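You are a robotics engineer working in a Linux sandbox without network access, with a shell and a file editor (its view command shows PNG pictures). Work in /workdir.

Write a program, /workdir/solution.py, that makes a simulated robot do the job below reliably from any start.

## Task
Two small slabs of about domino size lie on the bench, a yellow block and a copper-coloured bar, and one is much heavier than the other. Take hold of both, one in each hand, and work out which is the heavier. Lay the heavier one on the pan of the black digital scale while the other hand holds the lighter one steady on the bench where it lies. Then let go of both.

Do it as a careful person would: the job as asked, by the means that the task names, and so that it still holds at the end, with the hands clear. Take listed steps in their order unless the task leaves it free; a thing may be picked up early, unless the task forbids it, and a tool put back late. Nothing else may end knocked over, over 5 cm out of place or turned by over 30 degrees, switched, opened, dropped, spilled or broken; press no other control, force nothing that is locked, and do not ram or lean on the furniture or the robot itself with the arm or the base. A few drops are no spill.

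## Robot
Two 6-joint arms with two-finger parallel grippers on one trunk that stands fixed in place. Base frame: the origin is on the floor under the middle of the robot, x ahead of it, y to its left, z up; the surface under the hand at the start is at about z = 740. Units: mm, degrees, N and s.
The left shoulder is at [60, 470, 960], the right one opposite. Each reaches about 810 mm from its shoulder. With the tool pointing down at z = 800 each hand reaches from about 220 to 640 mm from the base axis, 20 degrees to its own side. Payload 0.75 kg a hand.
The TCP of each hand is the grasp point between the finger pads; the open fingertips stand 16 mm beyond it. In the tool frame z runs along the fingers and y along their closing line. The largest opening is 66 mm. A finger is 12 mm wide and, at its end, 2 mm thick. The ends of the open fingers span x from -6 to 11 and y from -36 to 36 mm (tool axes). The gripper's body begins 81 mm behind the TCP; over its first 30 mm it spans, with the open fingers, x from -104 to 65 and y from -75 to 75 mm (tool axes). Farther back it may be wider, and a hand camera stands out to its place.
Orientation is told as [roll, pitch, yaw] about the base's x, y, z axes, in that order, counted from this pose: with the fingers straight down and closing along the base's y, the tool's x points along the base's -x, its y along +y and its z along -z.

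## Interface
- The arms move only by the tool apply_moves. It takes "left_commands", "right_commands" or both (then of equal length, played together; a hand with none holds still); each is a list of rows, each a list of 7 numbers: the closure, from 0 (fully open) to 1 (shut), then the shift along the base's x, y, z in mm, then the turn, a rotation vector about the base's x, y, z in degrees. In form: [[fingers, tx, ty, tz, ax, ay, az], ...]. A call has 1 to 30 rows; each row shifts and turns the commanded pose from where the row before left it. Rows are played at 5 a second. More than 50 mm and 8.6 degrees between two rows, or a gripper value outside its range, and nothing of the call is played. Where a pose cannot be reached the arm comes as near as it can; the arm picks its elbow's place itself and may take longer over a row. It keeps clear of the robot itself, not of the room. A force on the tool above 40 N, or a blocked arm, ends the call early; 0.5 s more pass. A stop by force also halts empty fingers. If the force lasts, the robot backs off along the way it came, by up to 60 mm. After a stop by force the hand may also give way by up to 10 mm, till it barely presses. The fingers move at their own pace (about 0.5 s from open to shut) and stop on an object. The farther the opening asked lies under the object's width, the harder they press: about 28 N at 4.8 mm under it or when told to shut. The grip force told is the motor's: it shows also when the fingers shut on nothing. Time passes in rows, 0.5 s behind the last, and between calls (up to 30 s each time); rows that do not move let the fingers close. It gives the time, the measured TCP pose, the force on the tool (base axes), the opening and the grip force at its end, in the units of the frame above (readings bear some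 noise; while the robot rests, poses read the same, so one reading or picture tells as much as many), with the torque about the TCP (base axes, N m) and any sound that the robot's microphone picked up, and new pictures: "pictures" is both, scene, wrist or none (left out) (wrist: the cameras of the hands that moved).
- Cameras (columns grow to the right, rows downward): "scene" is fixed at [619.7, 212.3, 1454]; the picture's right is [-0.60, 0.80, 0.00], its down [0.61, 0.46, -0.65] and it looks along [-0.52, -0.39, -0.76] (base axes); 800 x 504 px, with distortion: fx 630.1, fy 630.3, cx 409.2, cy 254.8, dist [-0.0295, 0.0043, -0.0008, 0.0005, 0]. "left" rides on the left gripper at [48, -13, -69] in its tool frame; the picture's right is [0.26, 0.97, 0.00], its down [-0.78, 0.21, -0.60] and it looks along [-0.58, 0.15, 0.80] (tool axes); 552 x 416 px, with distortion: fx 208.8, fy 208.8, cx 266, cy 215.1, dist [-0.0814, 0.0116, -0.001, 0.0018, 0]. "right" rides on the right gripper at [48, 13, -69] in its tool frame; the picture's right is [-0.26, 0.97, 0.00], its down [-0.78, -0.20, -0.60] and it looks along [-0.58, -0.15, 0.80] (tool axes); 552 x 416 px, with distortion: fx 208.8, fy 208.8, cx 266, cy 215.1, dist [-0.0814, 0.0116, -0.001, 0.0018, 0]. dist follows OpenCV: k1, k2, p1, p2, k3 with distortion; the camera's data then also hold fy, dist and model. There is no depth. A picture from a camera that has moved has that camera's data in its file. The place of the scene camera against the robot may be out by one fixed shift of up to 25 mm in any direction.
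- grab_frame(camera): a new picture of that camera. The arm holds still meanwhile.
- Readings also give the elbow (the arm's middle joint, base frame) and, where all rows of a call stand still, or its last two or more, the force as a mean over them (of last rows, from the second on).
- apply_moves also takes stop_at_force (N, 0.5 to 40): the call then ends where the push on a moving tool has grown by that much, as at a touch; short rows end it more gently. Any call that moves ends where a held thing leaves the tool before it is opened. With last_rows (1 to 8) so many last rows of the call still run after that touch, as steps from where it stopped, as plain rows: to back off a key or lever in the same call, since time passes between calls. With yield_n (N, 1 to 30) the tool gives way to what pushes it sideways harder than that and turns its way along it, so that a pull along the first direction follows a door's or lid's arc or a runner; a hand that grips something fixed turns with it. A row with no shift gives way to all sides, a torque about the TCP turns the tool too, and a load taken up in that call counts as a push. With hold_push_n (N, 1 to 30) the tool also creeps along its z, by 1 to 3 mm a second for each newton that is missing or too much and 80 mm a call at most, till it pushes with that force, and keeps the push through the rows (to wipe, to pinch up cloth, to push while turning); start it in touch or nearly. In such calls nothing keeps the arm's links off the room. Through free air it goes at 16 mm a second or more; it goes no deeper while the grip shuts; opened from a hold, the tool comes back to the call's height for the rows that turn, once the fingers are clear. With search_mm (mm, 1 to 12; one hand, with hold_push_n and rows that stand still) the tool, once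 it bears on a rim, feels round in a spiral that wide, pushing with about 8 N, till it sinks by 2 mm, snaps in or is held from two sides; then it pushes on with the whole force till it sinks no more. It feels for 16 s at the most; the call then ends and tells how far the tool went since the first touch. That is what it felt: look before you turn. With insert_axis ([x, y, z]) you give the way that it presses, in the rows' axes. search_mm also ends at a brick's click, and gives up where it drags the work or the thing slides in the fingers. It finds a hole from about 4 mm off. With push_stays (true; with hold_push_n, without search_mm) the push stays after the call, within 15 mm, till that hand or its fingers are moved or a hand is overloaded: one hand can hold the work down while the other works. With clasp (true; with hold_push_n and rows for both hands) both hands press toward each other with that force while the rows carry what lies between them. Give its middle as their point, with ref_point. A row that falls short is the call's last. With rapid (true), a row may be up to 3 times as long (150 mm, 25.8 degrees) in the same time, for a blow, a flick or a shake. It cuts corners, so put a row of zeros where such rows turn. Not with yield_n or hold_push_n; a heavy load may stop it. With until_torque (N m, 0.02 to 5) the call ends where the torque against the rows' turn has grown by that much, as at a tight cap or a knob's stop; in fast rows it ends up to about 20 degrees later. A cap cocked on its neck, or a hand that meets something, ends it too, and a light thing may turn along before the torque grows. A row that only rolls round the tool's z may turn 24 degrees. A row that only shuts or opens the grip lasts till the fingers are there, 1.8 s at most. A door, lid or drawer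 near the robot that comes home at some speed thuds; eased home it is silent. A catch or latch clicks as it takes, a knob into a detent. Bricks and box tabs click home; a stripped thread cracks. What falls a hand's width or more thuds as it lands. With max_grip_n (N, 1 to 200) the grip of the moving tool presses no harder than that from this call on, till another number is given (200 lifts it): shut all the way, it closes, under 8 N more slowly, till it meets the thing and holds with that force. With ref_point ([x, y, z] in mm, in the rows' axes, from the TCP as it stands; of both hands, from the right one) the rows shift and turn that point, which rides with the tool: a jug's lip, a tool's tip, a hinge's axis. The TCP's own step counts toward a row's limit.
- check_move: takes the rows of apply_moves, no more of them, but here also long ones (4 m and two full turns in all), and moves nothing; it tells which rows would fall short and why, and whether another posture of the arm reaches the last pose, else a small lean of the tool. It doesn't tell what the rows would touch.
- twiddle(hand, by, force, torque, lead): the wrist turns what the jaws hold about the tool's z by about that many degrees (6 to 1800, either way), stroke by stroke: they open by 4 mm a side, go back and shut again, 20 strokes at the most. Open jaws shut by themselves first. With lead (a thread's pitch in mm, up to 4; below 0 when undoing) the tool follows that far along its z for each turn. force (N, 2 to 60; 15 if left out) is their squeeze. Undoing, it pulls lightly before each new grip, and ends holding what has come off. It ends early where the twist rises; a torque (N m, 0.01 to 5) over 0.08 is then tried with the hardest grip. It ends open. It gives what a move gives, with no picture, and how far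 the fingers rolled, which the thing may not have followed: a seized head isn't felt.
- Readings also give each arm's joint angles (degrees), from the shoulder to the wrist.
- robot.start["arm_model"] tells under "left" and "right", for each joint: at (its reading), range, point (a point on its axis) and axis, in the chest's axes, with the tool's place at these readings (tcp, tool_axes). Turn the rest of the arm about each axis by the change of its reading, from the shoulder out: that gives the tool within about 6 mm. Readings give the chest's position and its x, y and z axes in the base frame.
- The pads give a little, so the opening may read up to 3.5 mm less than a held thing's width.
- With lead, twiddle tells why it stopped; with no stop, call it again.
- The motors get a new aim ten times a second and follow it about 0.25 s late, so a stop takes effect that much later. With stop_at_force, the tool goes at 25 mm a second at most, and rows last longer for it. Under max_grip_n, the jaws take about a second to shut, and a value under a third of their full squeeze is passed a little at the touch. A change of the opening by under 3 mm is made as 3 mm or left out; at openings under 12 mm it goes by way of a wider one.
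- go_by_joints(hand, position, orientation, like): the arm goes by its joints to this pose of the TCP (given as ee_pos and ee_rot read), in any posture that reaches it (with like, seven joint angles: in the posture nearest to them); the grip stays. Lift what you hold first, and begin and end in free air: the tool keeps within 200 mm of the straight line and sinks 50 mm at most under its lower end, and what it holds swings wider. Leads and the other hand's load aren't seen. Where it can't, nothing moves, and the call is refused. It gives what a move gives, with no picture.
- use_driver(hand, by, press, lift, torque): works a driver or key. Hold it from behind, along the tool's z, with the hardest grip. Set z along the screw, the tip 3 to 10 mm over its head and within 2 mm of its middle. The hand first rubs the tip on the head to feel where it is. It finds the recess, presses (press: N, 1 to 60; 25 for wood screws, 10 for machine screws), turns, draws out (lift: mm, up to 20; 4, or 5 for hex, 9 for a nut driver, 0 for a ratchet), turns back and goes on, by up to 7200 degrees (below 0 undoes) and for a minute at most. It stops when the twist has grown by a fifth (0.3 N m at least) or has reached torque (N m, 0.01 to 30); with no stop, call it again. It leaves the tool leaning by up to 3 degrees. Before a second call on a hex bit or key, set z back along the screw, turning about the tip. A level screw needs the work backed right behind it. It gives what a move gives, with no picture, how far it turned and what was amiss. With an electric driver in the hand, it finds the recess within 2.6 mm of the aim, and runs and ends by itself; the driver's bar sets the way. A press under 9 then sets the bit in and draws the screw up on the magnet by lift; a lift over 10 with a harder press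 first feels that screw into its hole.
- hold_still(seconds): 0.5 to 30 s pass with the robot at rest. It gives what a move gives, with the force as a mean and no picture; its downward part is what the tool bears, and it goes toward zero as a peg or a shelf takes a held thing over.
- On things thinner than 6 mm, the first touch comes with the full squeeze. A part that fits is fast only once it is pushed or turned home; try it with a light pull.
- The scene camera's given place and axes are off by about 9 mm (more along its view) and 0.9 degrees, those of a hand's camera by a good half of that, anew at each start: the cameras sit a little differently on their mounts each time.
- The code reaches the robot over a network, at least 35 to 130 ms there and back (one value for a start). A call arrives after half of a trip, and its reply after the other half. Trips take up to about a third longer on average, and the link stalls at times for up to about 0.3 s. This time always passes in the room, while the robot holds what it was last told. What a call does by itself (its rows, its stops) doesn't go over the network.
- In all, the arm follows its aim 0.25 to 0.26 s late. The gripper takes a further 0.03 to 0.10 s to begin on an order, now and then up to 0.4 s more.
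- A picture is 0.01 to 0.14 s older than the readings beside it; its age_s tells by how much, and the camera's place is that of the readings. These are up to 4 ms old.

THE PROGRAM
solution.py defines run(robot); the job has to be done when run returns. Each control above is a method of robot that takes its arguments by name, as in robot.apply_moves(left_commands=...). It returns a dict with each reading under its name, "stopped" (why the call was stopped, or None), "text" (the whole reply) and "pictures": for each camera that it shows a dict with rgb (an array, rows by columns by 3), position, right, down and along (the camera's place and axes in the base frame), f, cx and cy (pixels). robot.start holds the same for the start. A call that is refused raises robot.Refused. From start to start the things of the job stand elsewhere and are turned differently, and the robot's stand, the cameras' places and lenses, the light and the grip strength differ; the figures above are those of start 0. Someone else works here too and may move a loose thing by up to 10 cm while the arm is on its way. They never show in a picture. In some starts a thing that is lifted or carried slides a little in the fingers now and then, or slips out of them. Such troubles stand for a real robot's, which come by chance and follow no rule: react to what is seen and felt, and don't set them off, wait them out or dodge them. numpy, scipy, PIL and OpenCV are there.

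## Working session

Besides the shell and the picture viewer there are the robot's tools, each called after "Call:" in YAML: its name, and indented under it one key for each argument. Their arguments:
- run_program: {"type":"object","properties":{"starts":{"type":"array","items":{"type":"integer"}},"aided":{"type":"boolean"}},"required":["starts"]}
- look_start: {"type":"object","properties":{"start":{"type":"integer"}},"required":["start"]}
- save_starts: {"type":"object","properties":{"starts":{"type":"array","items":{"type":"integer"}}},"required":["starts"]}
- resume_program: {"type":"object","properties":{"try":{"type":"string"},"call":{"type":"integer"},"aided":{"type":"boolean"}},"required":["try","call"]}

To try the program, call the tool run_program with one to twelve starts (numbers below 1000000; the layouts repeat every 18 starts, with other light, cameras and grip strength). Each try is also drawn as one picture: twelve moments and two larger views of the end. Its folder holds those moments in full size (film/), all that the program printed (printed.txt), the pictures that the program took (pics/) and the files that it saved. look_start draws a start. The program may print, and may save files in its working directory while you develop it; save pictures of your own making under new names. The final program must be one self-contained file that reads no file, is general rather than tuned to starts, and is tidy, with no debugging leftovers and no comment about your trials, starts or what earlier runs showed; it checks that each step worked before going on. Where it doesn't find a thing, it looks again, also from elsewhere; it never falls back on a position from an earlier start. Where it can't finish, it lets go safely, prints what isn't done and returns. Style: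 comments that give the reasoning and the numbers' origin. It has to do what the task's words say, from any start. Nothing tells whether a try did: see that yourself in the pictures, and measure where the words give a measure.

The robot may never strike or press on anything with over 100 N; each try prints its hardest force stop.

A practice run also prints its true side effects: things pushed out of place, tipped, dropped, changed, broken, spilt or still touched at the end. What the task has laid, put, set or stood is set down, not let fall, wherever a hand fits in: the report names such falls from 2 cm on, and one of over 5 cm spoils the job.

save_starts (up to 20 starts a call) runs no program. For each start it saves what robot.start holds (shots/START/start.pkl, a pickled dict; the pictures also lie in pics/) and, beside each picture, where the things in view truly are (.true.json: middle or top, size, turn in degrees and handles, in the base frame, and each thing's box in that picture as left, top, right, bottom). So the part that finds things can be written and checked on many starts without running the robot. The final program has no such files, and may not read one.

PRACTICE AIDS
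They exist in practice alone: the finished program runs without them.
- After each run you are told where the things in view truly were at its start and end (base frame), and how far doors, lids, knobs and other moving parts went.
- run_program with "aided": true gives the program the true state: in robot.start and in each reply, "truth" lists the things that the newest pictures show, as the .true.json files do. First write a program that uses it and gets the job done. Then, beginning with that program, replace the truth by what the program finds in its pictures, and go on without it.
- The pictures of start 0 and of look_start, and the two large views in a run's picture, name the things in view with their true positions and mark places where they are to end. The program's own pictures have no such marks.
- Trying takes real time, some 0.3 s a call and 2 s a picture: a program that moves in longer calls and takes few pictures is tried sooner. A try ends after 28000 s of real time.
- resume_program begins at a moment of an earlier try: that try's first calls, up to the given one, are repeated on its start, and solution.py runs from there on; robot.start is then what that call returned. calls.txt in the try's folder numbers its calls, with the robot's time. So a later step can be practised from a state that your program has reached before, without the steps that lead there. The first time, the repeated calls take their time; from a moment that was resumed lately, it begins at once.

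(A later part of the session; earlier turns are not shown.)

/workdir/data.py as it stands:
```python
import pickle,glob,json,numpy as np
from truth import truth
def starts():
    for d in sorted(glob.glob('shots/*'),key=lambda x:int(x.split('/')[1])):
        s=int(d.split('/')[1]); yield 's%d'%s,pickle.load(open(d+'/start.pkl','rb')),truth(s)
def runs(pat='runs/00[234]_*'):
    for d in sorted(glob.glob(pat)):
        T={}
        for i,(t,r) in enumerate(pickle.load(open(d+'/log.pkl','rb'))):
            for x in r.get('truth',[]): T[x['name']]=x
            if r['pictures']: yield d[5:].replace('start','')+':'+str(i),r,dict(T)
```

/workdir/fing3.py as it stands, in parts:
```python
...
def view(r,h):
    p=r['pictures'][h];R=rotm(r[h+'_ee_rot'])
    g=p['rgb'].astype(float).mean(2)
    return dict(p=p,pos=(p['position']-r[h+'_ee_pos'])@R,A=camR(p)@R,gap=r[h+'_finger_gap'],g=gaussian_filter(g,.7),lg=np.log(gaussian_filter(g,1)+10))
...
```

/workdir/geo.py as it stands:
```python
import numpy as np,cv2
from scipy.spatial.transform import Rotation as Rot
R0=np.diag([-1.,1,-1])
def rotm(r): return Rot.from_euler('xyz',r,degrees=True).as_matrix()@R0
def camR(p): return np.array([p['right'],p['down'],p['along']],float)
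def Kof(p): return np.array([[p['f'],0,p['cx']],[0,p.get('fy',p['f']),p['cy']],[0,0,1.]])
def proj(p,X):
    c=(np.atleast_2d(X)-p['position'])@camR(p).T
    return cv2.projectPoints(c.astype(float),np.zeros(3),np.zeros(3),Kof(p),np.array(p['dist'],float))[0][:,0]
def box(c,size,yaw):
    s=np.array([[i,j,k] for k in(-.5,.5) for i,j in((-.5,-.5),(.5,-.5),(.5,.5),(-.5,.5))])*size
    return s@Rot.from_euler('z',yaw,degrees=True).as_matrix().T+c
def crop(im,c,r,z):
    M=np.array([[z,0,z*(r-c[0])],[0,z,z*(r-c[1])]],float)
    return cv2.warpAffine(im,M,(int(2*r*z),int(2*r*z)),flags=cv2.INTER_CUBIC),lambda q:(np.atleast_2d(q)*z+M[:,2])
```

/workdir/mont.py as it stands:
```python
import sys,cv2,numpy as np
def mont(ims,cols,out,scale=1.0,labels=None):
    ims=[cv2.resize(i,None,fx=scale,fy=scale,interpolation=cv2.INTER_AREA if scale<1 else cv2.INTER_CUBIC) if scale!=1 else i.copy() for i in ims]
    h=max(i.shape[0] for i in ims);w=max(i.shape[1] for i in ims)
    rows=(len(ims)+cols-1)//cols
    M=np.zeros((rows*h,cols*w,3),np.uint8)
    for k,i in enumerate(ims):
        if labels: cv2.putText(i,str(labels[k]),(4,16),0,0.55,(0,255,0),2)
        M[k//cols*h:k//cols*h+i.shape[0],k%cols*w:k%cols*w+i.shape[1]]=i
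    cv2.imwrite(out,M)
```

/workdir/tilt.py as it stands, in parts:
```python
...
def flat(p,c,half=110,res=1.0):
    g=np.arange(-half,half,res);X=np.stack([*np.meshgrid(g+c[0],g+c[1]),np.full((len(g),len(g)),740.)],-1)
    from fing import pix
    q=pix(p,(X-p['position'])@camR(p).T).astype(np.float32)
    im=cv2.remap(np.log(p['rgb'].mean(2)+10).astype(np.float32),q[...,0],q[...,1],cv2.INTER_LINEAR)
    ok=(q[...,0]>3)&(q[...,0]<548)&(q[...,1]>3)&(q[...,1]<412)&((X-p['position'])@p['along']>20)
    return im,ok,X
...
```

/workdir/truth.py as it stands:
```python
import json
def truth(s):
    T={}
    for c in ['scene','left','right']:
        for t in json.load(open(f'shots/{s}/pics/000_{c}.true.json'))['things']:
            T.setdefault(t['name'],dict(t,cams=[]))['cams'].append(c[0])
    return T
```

Call:
save_starts:
  starts: [120,121,122,123,124,125,126,127,128,129,130,131,132,133,134,135,136,137,138,139]

```text
shots/120: start.pkl, pics/000_scene.true.json, pics/000_right.true.json, pics/000_left.true.json
shots/121: start.pkl, pics/000_scene.true.json, pics/000_right.true.json, pics/000_left.true.json
shots/122: start.pkl, pics/000_scene.true.json, pics/000_right.true.json, pics/000_left.true.json
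shots/123: start.pkl, pics/000_scene.true.json, pics/000_right.true.json, pics/000_left.true.json
shots/124: start.pkl, pics/000_scene.true.json, pics/000_right.true.json, pics/000_left.true.json
shots/125: start.pkl, pics/000_scene.true.json, pics/000_right.true.json, pics/000_left.true.json
shots/126: start.pkl, pics/000_scene.true.json, pics/000_right.true.json, pics/000_left.true.json
shots/127: start.pkl, pics/000_scene.true.json, pics/000_right.true.json, pics/000_left.true.json
shots/128: start.pkl, pics/000_scene.true.json, pics/000_right.true.json, pics/000_left.true.json
shots/129: start.pkl, pics/000_scene.true.json, pics/000_right.true.json, pics/000_left.true.json
shots/130: start.pkl, pics/000_scene.true.json, pics/000_right.true.json, pics/000_left.true.json
shots/131: start.pkl, pics/000_scene.true.json, pics/000_right.true.json, pics/000_left.true.json
shots/132: start.pkl, pics/000_scene.true.json, pics/000_right.true.json, pics/000_left.true.json
shots/133: start.pkl, pics/000_scene.true.json, pics/000_right.true.json, pics/000_left.true.json
shots/134: start.pkl, pics/000_scene.true.json, pics/000_right.true.json, pics/000_left.true.json
shots/135: start.pkl, pics/000_scene.true.json, pics/000_right.true.json, pics/000_left.true.json
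shots/136: start.pkl, pics/000_scene.true.json, pics/000_right.true.json, pics/000_left.true.json
shots/137: start.pkl, pics/000_scene.true.json, pics/000_right.true.json, pics/000_left.true.json
shots/138: start.pkl, pics/000_scene.true.json, pics/000_right.true.json, pics/000_left.true.json
shots/139: start.pkl, pics/000_scene.true.json, pics/000_right.true.json, pics/000_left.true.json
```

Call:
save_starts:
  starts: [140,141,142,143,144,145,146,147,148,149,150,151,152,153,154,155,156,157,158,159]

```text
shots/140: start.pkl, pics/000_scene.true.json, pics/000_right.true.json, pics/000_left.true.json
shots/141: start.pkl, pics/000_scene.true.json, pics/000_right.true.json, pics/000_left.true.json
shots/142: start.pkl, pics/000_scene.true.json, pics/000_right.true.json, pics/000_left.true.json
shots/143: start.pkl, pics/000_scene.true.json, pics/000_right.true.json, pics/000_left.true.json
shots/144: start.pkl, pics/000_scene.true.json, pics/000_right.true.json, pics/000_left.true.json
shots/145: start.pkl, pics/000_scene.true.json, pics/000_right.true.json, pics/000_left.true.json
shots/146: start.pkl, pics/000_scene.true.json, pics/000_right.true.json, pics/000_left.true.json
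shots/147: start.pkl, pics/000_scene.true.json, pics/000_right.true.json, pics/000_left.true.json
shots/148: start.pkl, pics/000_scene.true.json, pics/000_right.true.json, pics/000_left.true.json
shots/149: start.pkl, pics/000_scene.true.json, pics/000_right.true.json, pics/000_left.true.json
shots/150: start.pkl, pics/000_scene.true.json, pics/000_right.true.json, pics/000_left.true.json
shots/151: start.pkl, pics/000_scene.true.json, pics/000_right.true.json, pics/000_left.true.json
shots/152: start.pkl, pics/000_scene.true.json, pics/000_right.true.json, pics/000_left.true.json
shots/153: start.pkl, pics/000_scene.true.json, pics/000_right.true.json, pics/000_left.true.json
shots/154: start.pkl, pics/000_scene.true.json, pics/000_right.true.json, pics/000_left.true.json
shots/155: start.pkl, pics/000_scene.true.json, pics/000_right.true.json, pics/000_left.true.json
shots/156: start.pkl, pics/000_scene.true.json, pics/000_right.true.json, pics/000_left.true.json
shots/157: start.pkl, pics/000_scene.true.json, pics/000_right.true.json, pics/000_left.true.json
shots/158: start.pkl, pics/000_scene.true.json, pics/000_right.true.json, pics/000_left.true.json
shots/159: start.pkl, pics/000_scene.true.json, pics/000_right.true.json, pics/000_left.true.json
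```

```bash
cd /workdir; mkdir -p src; cat > src/a_vision.py <<'E'
"""Heft two small slabs and lay the heavier on the scale while the lighter is held.

Units are mm, degrees, N and s, in the robot's base frame. A "place" is [x, y, yaw].
"""

import itertools

import cv2
import numpy as np
from scipy.ndimage import map_coordinates
from scipy.spatial.transform import Rotation

# ---------------------------------------------------------------- the things

BENCH_Z = 740.0                  # from the robot's description; each hand feels for it as well
ZONE = ((170, 660), (-520, 520))  # x and y of the bench that the hands can reach

BLOCK_SIZE = (40.0, 25.0, 15.0)  # length, width, height
BAR_SIZE = (50.0, 14.0, 8.0)

# The scale is placed by its display, the one part that stands out against the dark bench.
# In its frame the origin is the display's middle and x runs from there across the pan.
SCALE_HEIGHT = 18.0
DISPLAY_SIZE = (26.0, 60.0, 0.0)
PAN_MIDDLE, PAN_HALF = np.array([104.0, 0.0]), np.array([70.0, 73.0])
BODY_MIDDLE, BODY_HALF = np.array([86.0, 0.0]), np.array([110.0, 85.0])
TARE_BUTTON = np.array([0.0, -55.0])

# ----------------------------------------------------------------- the robot

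FULL_GAP = 66.0
# A fingertip is a wedge. Its corners in the tool frame, with y counted outward from the pad,
# at the very end and 30 mm farther up, as its outline in the hand cameras shows them.
FINGER_END = np.array([[-2.2, 0, 16], [7.7, 0, 16], [7.7, 1.7, 16], [-2.2, 1.7, 16]])
FINGER_UP = np.array([[-13.2, 3.1, -14], [13.4, 0, -14], [13.4, 15.7, -14], [-10.2, 15.7, -14]])
TIP = np.array([2.75, 0.0, 16.0])  # midway between the two finger ends


class Failed(Exception):
    """A step could not be done."""


def wrap(angle, period=360.0):
    return (angle + period / 2) % period - period / 2


def turned(points, yaw):
    """Points [..., 2] turned about z; yaw broadcasts against their leading axes."""
    points = np.asarray(points, float)
    c, s = np.cos(np.radians(yaw)), np.sin(np.radians(yaw))
    x, y = points[..., 0], points[..., 1]
    return np.stack([c * x - s * y, s * x + c * y], -1)


def to_base(place, points):
    return place[:2] + turned(points, place[2])


def to_local(place, points):
    return turned(np.asarray(points) - place[:2], -place[2])


def at_height(points, z):
    return np.concatenate([points, np.broadcast_to(z, points.shape[:-1])[..., None]], -1)


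def ramp(value, low, high):
    return np.clip((value - low) / (high - low), 0, 1)


def grid(*axes):
    return np.array(list(itertools.product(*axes)), float)


# -------------------------------------------------------------------- seeing


class View:
    """A picture with its camera's geometry."""

    def __init__(self, picture, shift=0.0):
        self.picture = picture
        self.eye = np.asarray(picture["position"], float) + shift
        self.axes = np.array([picture[key] for key in ("right", "down", "along")], float)
        self.raw = cv2.GaussianBlur(np.asarray(picture["rgb"], np.float32), (0, 0), 0.7)
        self.hidden = np.zeros(self.raw.shape[:2], np.uint8)
        # Most of any picture is grey (bench, robot, floor), which tells the colour cast.
        middling = self.raw[(self.raw.min(2) > 25) & (self.raw.max(2) < 220)]
        cast = np.median(middling / middling[:, 1:2], 0) if len(middling) else np.ones(3)
        self.red, self.green, self.blue = np.moveaxis(self.raw / cast, 2, 0)

    def pixels(self, points):
        """Columns and rows at which points appear, by OpenCV's lens model."""
        seen = (points - self.eye) @ self.axes.T
        depth = np.maximum(seen[..., 2], 1.0)
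        x, y = seen[..., 0] / depth, seen[..., 1] / depth
        k1, k2, p1, p2, k3 = self.picture.get("dist", np.zeros(5))
        r2 = np.minimum(x * x + y * y, 5.0)  # the picture's corners are at 4
        gain = 1 + r2 * (k1 + r2 * (k2 + r2 * k3))
        xy = np.clip(x * y, -5, 5)
        u = x * gain + 2 * p1 * xy + p2 * (r2 + 2 * np.minimum(x * x, 5))
        v = y * gain + 2 * p2 * xy + p1 * (r2 + 2 * np.minimum(y * y, 5))
        f = self.picture["f"]
        return np.stack([self.picture["cx"] + f * u,
                         self.picture["cy"] + self.picture.get("fy", f) * v], -1)

    def hide(self, corners):
        """Leave out of account what lies behind the convex body with these corners."""
        outline = cv2.convexHull(np.int32(np.round(self.pixels(corners))))
        cv2.fillConvexPoly(self.hidden, outline, 1)
        cv2.polylines(self.hidden, [outline], True, 1, 3)

    def masked(self, image):
        return np.where(self.hidden, np.nan, image).astype(np.float32)

    def sample(self, image, points):
        return read_pixels(image, self.pixels(points))

    def pixel_size(self, point):
        return np.linalg.norm(point - self.eye) / self.picture["f"]

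    def yellow(self):
        # Green exceeds blue by half or more on the block, by a quarter on copper and rust.
        return ramp((self.green - self.blue) / (self.green + 25), 0.2, 0.42)

    def tinted(self):
        # Red exceeds green by about 0.3 on copper, by under 0.1 on the bench's patches.
        return ramp((self.red - self.green) / (self.red + 25), 0.05, 0.2)

    def copper(self):
        # Where the bar mirrors a lamp it is white but for a copper-coloured rim.
        glare = ramp(self.raw[..., 0], 190, 240)
        plain = 1 - ramp((self.green - self.blue) / (self.green + 25), 0.32, 0.45)
        return np.maximum(self.tinted(), glare) * plain

    def lit(self):
        # The display is brighter than the scale's top, and greener even where that glares.
        tint = (2 * self.green - self.red - self.blue) / (2 * self.green + 50)
        return np.log(self.green + 15) / 0.8 + np.clip(tint, -0.02, 0.1) / 0.12


def read_pixels(image, pixels):
    """The image's values at [..., (column, row)]; NaN outside it."""
    return map_coordinates(image, [pixels[..., 1], pixels[..., 0]], order=1, cval=np.nan)


def climb(score, start, steps, rounds):
    """Maximise score(candidates) on ever finer grids round start."""
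    offsets = grid(*[range(-2, 3)] * len(start))
    offsets = offsets[np.argsort(np.abs(offsets).sum(1), kind="stable")]
    best = np.asarray(start, float)
    for k in range(rounds):
        candidates = best + offsets * np.asarray(steps) * 0.55 ** k
        scores = score(candidates)
        best = candidates[np.argmax(scores)]
    return best, scores.max()


def edge_steps(view, image, size, floor, places):
    """How much the image falls across the outline of a box: [place, side, point along it]."""
    length, width, height = size
    normals = np.array([[1, 0], [0, 1], [-1, 0], [0, -1]], float)
    along = np.linspace(-0.8, 0.8, 9)[None, :, None]  # short of the rounded corners
    rim = (normals[:, None] + along * turned(normals, 90)[:, None]) * [length / 2, width / 2]
    yaws = places[:, 2, None, None]
    rim = places[:, None, None, :2] + turned(rim, yaws)
    normals = turned(normals[:, None], yaws)
    # A side that faces the camera shows down to its foot, the others end at the top edge.
    faces = ((view.eye[:2] - rim) * normals).sum(-1) > 0
    z = np.where(faces, floor, floor + height)
    pixel = view.pixel_size(np.r_[places[0, :2], floor])
    steps = []
    for reach in (max(1.0, 1.2 * pixel), max(2.5, 2.2 * pixel)):
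        inside = view.sample(image, at_height(rim - reach * normals, z))
        outside = view.sample(image, at_height(rim + reach * normals, z))
        steps.append(np.clip(inside - outside, -1, 1))
    return np.mean(steps, 0)


def outline_score(view, image, size, floor, places):
    """1 for a sharp outline all round. Hidden stretches count a little against it."""
    steps = edge_steps(view, image, size, floor, places)
    weights = np.sqrt(np.tile([size[1], size[0]], 2))[None, :, None]
    seen = ~np.isnan(steps)
    return (np.nan_to_num(steps) * weights).sum((1, 2)) / (np.where(seen, 1, 0.4) * weights).sum((1, 2))


def find_boxes(view, image, size, floor, near=None, radius=0.0, count=5):
    """The likeliest places of a box that is high in the image: [(place, score), ...]."""
    cell, margin = 2.0, 40.0
    spans = ZONE if near is None else [(c - radius, c + radius) for c in near[:2]]
    xs, ys = (np.arange(low - margin, high + margin, cell) for low, high in spans)
    plane = np.stack(np.meshgrid(xs, ys, indexing="ij"), -1)
    top_view = view.sample(image, at_height(plane, floor + 0.7 * size[2]))
    unseen = np.isnan(top_view)
    if unseen.all():
        return []
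    top_view[unseen] = np.median(top_view[~unseen])

    # First a rough match, inside against a 7 mm border, on the view from above.
    span = np.arange(-margin, margin + 1, cell)
    patch = np.stack(np.meshgrid(span, span, indexing="ij"), -1)
    yaws = np.arange(0, 180, 15)
    matches = []
    for yaw in yaws:
        beyond = (np.abs(turned(patch, -yaw)) - np.array(size[:2]) / 2).max(-1)
        inside, border = beyond < 0, (beyond > 1) & (beyond < 8)
        matches.append(cv2.filter2D(top_view, -1, inside / inside.sum() - border / border.sum()))
    match, best_yaw = np.max(matches, 0), yaws[np.argmax(matches, 0)]
    match[unseen] = 0
    if near is not None:
        match[np.linalg.norm(plane - near[:2], axis=-1) > radius] = 0

    found = []
    for _ in range(count):
        peak = np.unravel_index(np.argmax(match), match.shape)
        if match[peak] < 0.12:
            break
        match[np.linalg.norm(plane - plane[peak], axis=-1) < 30] = 0
        found.append(climb(lambda places: outline_score(view, image, size, floor, places),
                           np.r_[plane[peak], best_yaw[peak]], (2.5, 2.5, 5.0), 6))
    return sorted(found, key=lambda item: -item[1])
E
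cat > t_vis.py <<'E'
import sys,time
exec(open('src/a_vision.py').read())
from data import *
from mont import *
np.set_printoptions(precision=2,suppress=True,linewidth=200)
out=[]
t0=time.time()
for n,r,T in starts():
    for c in ('scene','left','right'):
        v=View(r['pictures'][c])
        for name,im,size,fl in(('beeswax block',v.yellow(),BLOCK_SIZE,740),('copper ingot',v.copper(),BAR_SIZE,740),('kitchen scale pan',v.lit(),DISPLAY_SIZE,758)):
            if name not in T: continue
            X=np.array(T[name].get('centre') or T[name]['top'],float)
            if 'pan' in name: X[0]-=104
            F=find_boxes(v,v.masked(im),size,fl)
            good=[(p,s) for p,s in F if np.linalg.norm(p[:2]-X[:2])<55];bad=[(p,s) for p,s in F if np.linalg.norm(p[:2]-X[:2])>=55]
            out.append((n,c,name,X,good[0] if good else None,bad[0] if bad else None,T[name]['yaw']))
print(time.time()-t0)
pickle.dump(out,open('vis.pkl','wb'))
for c in ('scene','left','right'):
  for name in('beeswax block','copper ingot','kitchen scale pan'):
    O=[o for o in out if o[1]==c and o[2]==name]
    g=sorted([(round(o[4][1],2) if o[4] else 0,o[0]) for o in O]);b=sorted([(round(o[5][1],2) if o[5] else 0,o[0]) for o in O])[::-1]
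    e=np.array([np.linalg.norm(o[4][0][:2]-o[3][:2]) for o in O if o[4] and o[4][1]>.45])
    print(c,name,len(O),'err',np.percentile(e,[50,90,100]),'good pct',np.percentile([x[0] for x in g],[10,25,50,90]))
    if c=='scene': print('   worst',[(float(a),k) for a,k in g[:6]])
    print('   false',[(float(a),k) for a,k in b[:6]])
E
python3 t_vis.py
```

```text
117.42216372489929
scene beeswax block 78 err [19.   31.51 42.9 ] good pct [0.52 0.64 0.76 0.85]
   worst [(0.33, 's2'), (0.34, 's123'), (0.35, 's118'), (0.37, 's129'), (0.37, 's136'), (0.42, 's137')]
   false [(0.69, 's7'), (0.65, 's154'), (0.65, 's137'), (0.49, 's136'), (0.42, 's140'), (0.42, 's118')]
scene copper ingot 78 err [20.04 36.49 46.66] good pct [0.78 0.82 0.84 0.9 ]
   worst [(0.6, 's158'), (0.66, 's122'), (0.67, 's142'), (0.7, 's4'), (0.71, 's148'), (0.72, 's127')]
   false [(0.76, 's133'), (0.72, 's127'), (0.7, 's118'), (0.7, 's100'), (0.68, 's102'), (0.66, 's140')]
scene kitchen scale pan 78 err [18.1  34.57 48.78] good pct [0.47 0.99 1.   1.  ]
   worst [(0.0, 's10'), (0.0, 's104'), (0.0, 's110'), (0.0, 's134'), (0.0, 's137'), (0.39, 's144')]
   false [(1.0, 's137'), (0.95, 's118'), (0.88, 's7'), (0.88, 's100'), (0.86, 's101'), (0.83, 's154')]
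left beeswax block 78 err [14.21 25.97 33.96] good pct [0.58 0.78 0.87 0.97]
   false [(0.61, 's120'), (0.59, 's156'), (0.58, 's5'), (0.57, 's158'), (0.57, 's14'), (0.57, 's131')]
left copper ingot 78 err [26.67 47.16 52.95] good pct [0.   0.   0.   0.92]
   false [(0.9, 's7'), (0.76, 's128'), (0.73, 's122'), (0.7, 's147'), (0.69, 's5'), (0.69, 's109')]
left kitchen scale pan 78 err [16.97 32.02 39.  ] good pct [0.   0.   0.85 1.  ]
   false [(0.85, 's133'), (0.81, 's7'), (0.77, 's2'), (0.77, 's159'), (0.77, 's107'), (0.77, 's104')]
right beeswax block 78 err [24.6  39.83 45.92] good pct [0.   0.   0.   0.79]
   false [(0.65, 's6'), (0.5, 's1'), (0.42, 's127'), (0.4, 's131'), (0.39, 's138'), (0.37, 's156')]
right copper ingot 78 err [16.1  27.04 36.28] good pct [0.   0.61 0.73 0.9 ]
   false [(0.84, 's6'), (0.79, 's0'), (0.77, 's104'), (0.76, 's115'), (0.75, 's14'), (0.74, 's154')]
right kitchen scale pan 78 err [18.31 28.41 38.09] good pct [0.   0.   0.89 1.  ]
   false [(0.99, 's7'), (0.97, 's153'), (0.95, 's11'), (0.86, 's133'), (0.85, 's115'), (0.83, 's131')]
```

```bash
cd /workdir; cat > show.py <<'E'
import geo
def drawcrop(v,size,fl,place,label,px=130,rad=55):
    X=np.r_[place[:2],fl];q=v.pixels(X);r=rad/v.pixel_size(X)*np.linalg.norm(X-v.eye)/max((X-v.eye)@v.axes[2],10)
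    im,f=geo.crop(np.ascontiguousarray(v.picture['rgb'][...,::-1]),q,r,px/2/r);im=cv2.resize(im,(px,px))
    B=v.pixels(geo.box(X+[0,0,size[2]/2],size,place[2]))
    cv2.polylines(im,[cv2.convexHull(np.int32(f(B)*8))],1,(255,200,0),1,cv2.LINE_AA,3)
    cv2.putText(im,label,(2,11),0,.36,(0,255,0),1);return im
E
python3 - <<'E'
exec(open('src/a_vision.py').read());exec(open('show.py').read())
from data import *
from mont import *
out=pickle.load(open('vis.pkl','rb'));S={n:r for n,r,T in starts()}
ims=[]
for name,size,fl in(('beeswax block',BLOCK_SIZE,740),('copper ingot',BAR_SIZE,740),('kitchen scale pan',DISPLAY_SIZE,758)):
    O=[o for o in out if o[2]==name]
    for o in sorted([o for o in O if o[1]=='scene'],key=lambda o:o[4][1] if o[4] else 0)[:11]:
        p,s=o[4] or (np.r_[o[3][:2],0],0);ims.append(drawcrop(View(S[o[0]]['pictures'][o[1]]),size,fl,p,'T %s%s %.2f'%(o[0],o[1][0],s)))
    for cams in(('scene',),('left','right')):
      for o in sorted([o for o in O if o[5] and o[1] in cams],key=lambda o:-o[5][1])[:11]:
        p,s=o[5];ims.append(drawcrop(View(S[o[0]]['pictures'][o[1]]),size,fl,p,'F %s%s %.2f'%(o[0],o[1][0],s)))
mont(ims,11,'view/a.png')
E
```

```text
(no output)
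```

View /workdir/view/a.png

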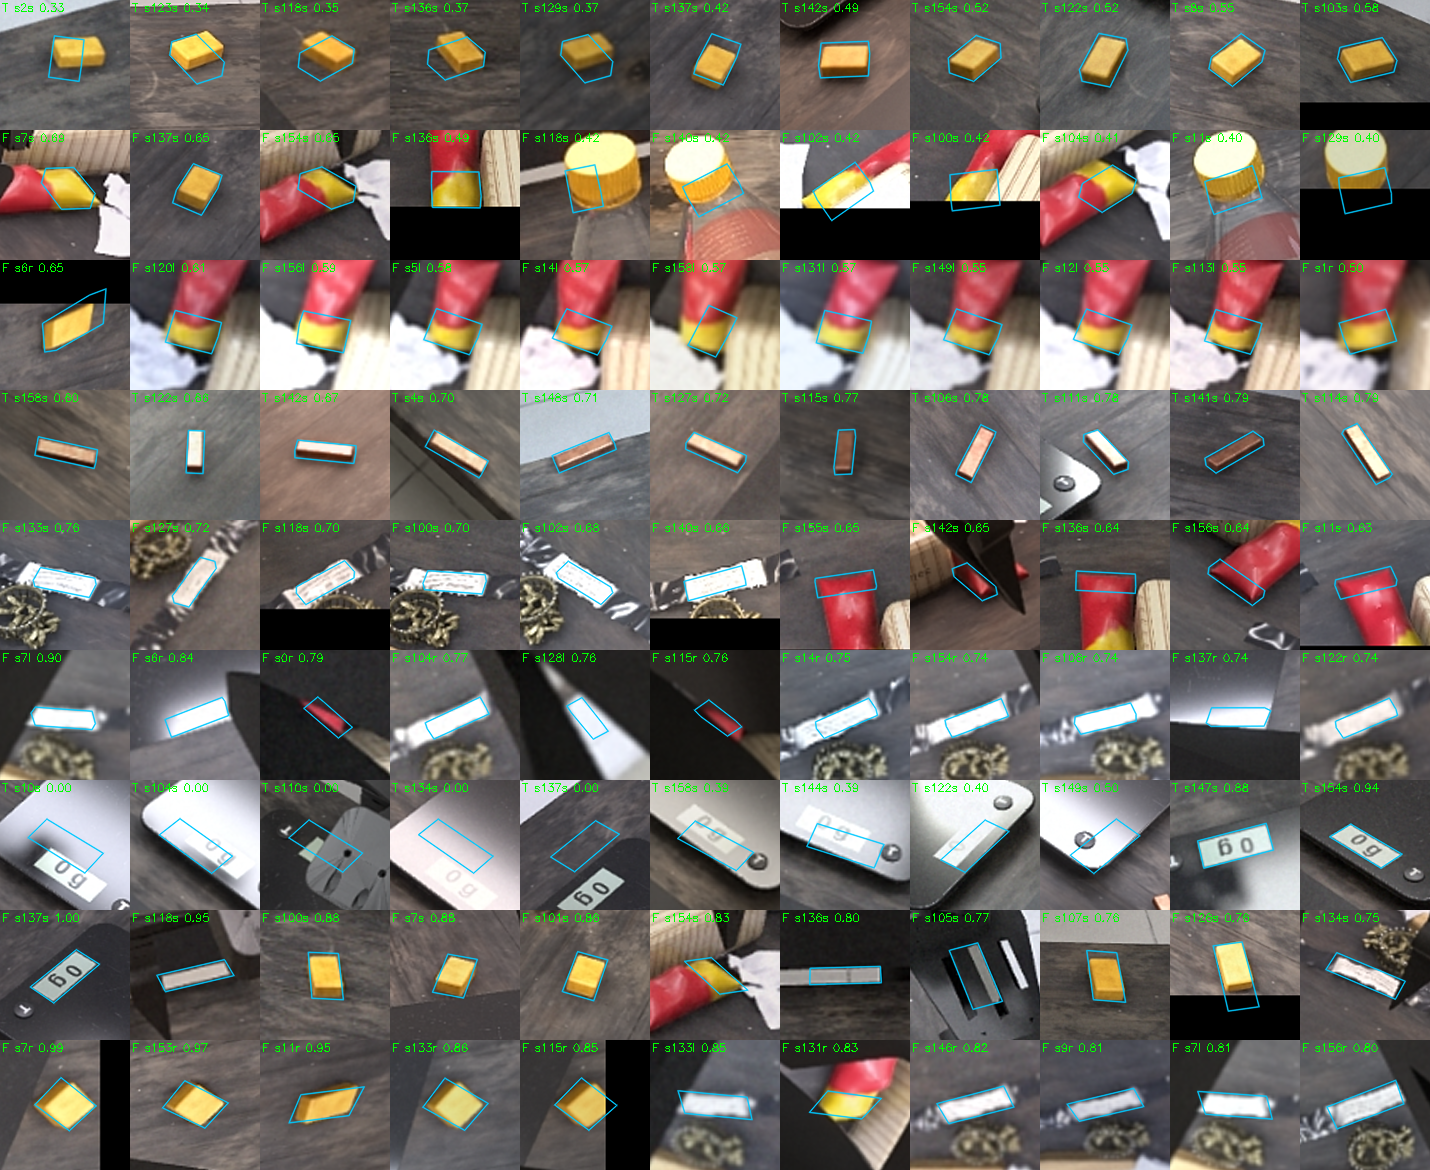

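```bash
cd /workdir; python3 - <<'E'
s=open('src/a_vision.py').read()
a=s.index('    def yellow(self)');b=s.index('def read_pixels')
s=s[:a]+'''    def yellowness(self):
        # Half or more on the block, a quarter on copper and on knots in the wood.
        return (self.green - self.blue) / (self.green + 25)

    def redness(self):
        # About 0.3 on copper, under 0.1 on the bench, over 0.5 on things that are truly red.
        return (self.red - self.green) / (self.red + 25)

    def yellow(self):
        return ramp(self.yellowness(), 0.16, 0.4) * ramp(self.redness(), 0.5, 0.4)

    def copper(self):
        # Where the bar mirrors a lamp it is white but for a copper-coloured rim.
        tinted = ramp(self.redness(), 0.05, 0.2) * ramp(self.redness(), 0.6, 0.45)
        glare = ramp(self.raw.min(2), 150, 190) * ramp(self.raw[..., 0], 190, 240)
        return np.maximum(tinted, glare) * ramp(self.yellowness(), 0.45, 0.32)

    def brightness(self):
        return np.log(self.green + 15)

    def lit(self):
        # The display is brighter than the scale's top, and greener even where that shines.
        tint = (2 * self.green - self.red - self.blue) / (2 * self.green + 50)
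        return self.brightness() / 0.8 + np.clip(tint, -0.02, 0.1) / 0.12


'''+s[b:]
s=s.replace('''        found.append(climb(lambda places: outline_score(view, image, size, floor, places),
                           np.r_[plane[peak], best_yaw[peak]], (2.5, 2.5, 5.0), 6))
''','''        # Then the true outline. Seen from the side, the rough match can mistake the yaw.
        starts = np.r_[plane[peak], 0] + grid(range(-6, 7, 3), range(-6, 7, 3), yaws)
        found.append(climb(score, starts[np.argmax(score(starts))], (2.0, 2.0, 5.0), 6))
''')
s=s.replace('''    match, best_yaw = np.max(matches, 0), yaws[np.argmax(matches, 0)]
''','''    match = np.max(matches, 0)
''')
s=s.replace('''    found = []
    for _ in range(count):''','''    def score(places):
        return outline_score(view, image, size, floor, places)

    found = []
    for _ in range(count):''')
s+='''

def border(size, distance, count=48):
    """Points round a rectangle, this far outside it."""
    rays = turned([1.0, 0.0], np.linspace(0, 360, count, endpoint=False))
    return rays / np.abs(rays).max(1, keepdims=True) * (np.array(size[:2]) / 2 + distance)


def mean_seen(values):
    seen = ~np.isnan(values)
    return values[seen].mean() if seen.any() else 0.0


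def slab_checks(view, size, floor, place):
    top = floor + size[2]
    warmth = view.masked((view.red - view.blue) / (view.red + 25))
    rims = [view.sample(warmth, at_height(to_base(place, border(size, d)), top)) for d in (-3, -1.5, 0)]
    rim = mean_seen(np.max(rims, 0))
    colour = np.hypot(view.redness(), view.yellowness())
    around = view.sample(view.masked(ramp(colour, 0.3, 0.45)), at_height(to_base(place, border(size, 14)), floor + size[2] / 2))
    hue = mean_seen(view.sample(view.masked(view.yellowness()), at_height(to_base(place, border(size, -2)), top)))
    return rim, mean_seen(around), hue


def scale_checks(view, place):
    top = BENCH_Z + SCALE_HEIGHT
    light = view.masked(view.brightness())
    pixel = view.pixel_size(np.r_[place[:2], top])
    detail = np.abs(light - cv2.GaussianBlur(view.brightness(), (0, 0), 4 / pixel))
    patch = grid(range(-10, 11, 2), range(-10, 11, 2))

    def busy(point):
        return mean_seen(view.sample(detail, at_height(to_base(place, point + patch), top)))
    inner = at_height(to_base(place, border(DISPLAY_SIZE, -4)), top)
    return busy(TARE_BUTTON), busy(-TARE_BUTTON), np.mean([busy(np.array([40.0, y])) for y in (-50, -25, 0, 25, 50)]), mean_seen(view.sample(view.yellowness(), inner)), mean_seen(view.sample(view.redness(), inner))
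'''
s=s.replace("BLOCK_SIZE = (40.0, 25.0, 15.0)","BLOCK_SIZE = (39.0, 24.0, 14.5)")
open('src/a_vision.py','w').write(s)
s=open('t_vis.py').read()
s=s.replace("            good=[","            if 'pan' in name: F=[(np.r_[p[:2],wrap(p[2],180)],s,*scale_checks(v,np.r_[p[:2],wrap(p[2],180)])) for p,s in F]\n            else: F=[(p,s,*slab_checks(v,size,fl,p)) for p,s in F]\n            good=[")
s=s.replace("[(p,s) for p,s in F if np.linalg.norm(p[:2]-X[:2])<55]","[f for f in F if np.linalg.norm(f[0][:2]-X[:2])<68]").replace("[(p,s) for p,s in F if np.linalg.norm(p[:2]-X[:2])>=55]","[f for f in F if np.linalg.norm(f[0][:2]-X[:2])>=68]").replace("T[name]['yaw']))","T[name]['yaw'],bad))")
s=s[:s.index("for c in ('scene','left','right'):\n  for name")]
open('t_vis.py','w').write(s)
E
python3 t_vis.py; cat > t_vis2.py <<'E'
import pickle,numpy as np
np.set_printoptions(precision=2,suppress=True,linewidth=200)
out=pickle.load(open('vis.pkl','rb'))
for name in('beeswax block','copper ingot','kitchen scale pan'):
    O=[o for o in out if o[2]==name]
    print(name,'scene scores',np.percentile([o[4][1] if o[4] else 0 for o in O if o[1]=='scene'],[0,3,10,25,50]))
    G=np.array([o[4][1:] for o in O if o[4] and o[4][1]>.55]);print(' true',len(G));print(np.percentile(G,[0,1,5,50,95,99,100],axis=0).T)
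    B=[(o[0],o[1],f) for o in O for f in o[7] if f[1]>.5];print(' false',len(B));print(np.percentile([b[2][1:] for b in B],[0,1,5,50,95,99,100],axis=0).T)
E
python3 t_vis2.py
```

```text
139.32145428657532
beeswax block scene scores [0.66 0.74 0.78 0.84 0.88]
 true 174
[[0.56 0.6  0.69 0.88 0.97 0.99 1.  ]
 [0.31 0.36 0.39 0.52 0.58 0.59 0.6 ]
 [0.   0.   0.   0.   0.   0.   0.  ]
 [0.27 0.3  0.33 0.42 0.47 0.48 0.49]]
 false 23
[[0.51 0.51 0.51 0.59 0.73 0.74 0.74]
 [0.37 0.38 0.4  0.49 0.6  0.61 0.61]
 [0.   0.03 0.14 0.19 0.31 0.33 0.34]
 [0.31 0.31 0.34 0.39 0.52 0.54 0.54]]
copper ingot scene scores [0.59 0.62 0.76 0.81 0.84]
 true 166
[[ 0.58  0.58  0.61  0.83  0.94  0.97  0.98]
 [ 0.04  0.07  0.11  0.32  0.36  0.37  0.38]
 [ 0.    0.    0.    0.    0.    0.    0.05]
 [-0.01  0.01  0.02  0.12  0.15  0.16  0.16]]
 false 216
[[ 0.5   0.5   0.51  0.56  0.74  0.78  0.9 ]
 [-0.15 -0.14 -0.11 -0.02  0.43  0.45  0.5 ]
 [ 0.    0.    0.    0.    0.34  0.47  0.67]
 [-0.24 -0.1  -0.09 -0.02  0.04  0.14  0.17]]
kitchen scale pan scene scores [0.   0.12 0.76 0.99 1.  ]
 true 175
[[ 0.57  0.65  0.79  1.    1.    1.    1.  ]
 [ 0.02  0.08  0.09  0.12  0.16  0.18  0.2 ]
 [ 0.    0.    0.01  0.01  0.02  0.02  0.02]
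 [ 0.    0.01  0.01  0.01  0.02  0.03  0.04]
 [-0.06 -0.06 -0.02  0.03  0.06  0.07  0.07]
 [-0.11 -0.1  -0.1  -0.08 -0.04 -0.02  0.01]]
 false 578
[[ 0.5   0.5   0.51  0.62  0.77  0.87  0.99]
 [ 0.    0.    0.01  0.04  0.17  0.22  0.27]
 [ 0.    0.    0.01  0.04  0.16  0.22  0.31]
 [ 0.    0.01  0.01  0.03  0.11  0.14  0.18]
 [-0.1  -0.06 -0.04  0.02  0.37  0.47  0.5 ]
 [-0.09 -0.06 -0.04 -0.    0.14  0.17  0.5 ]]
```

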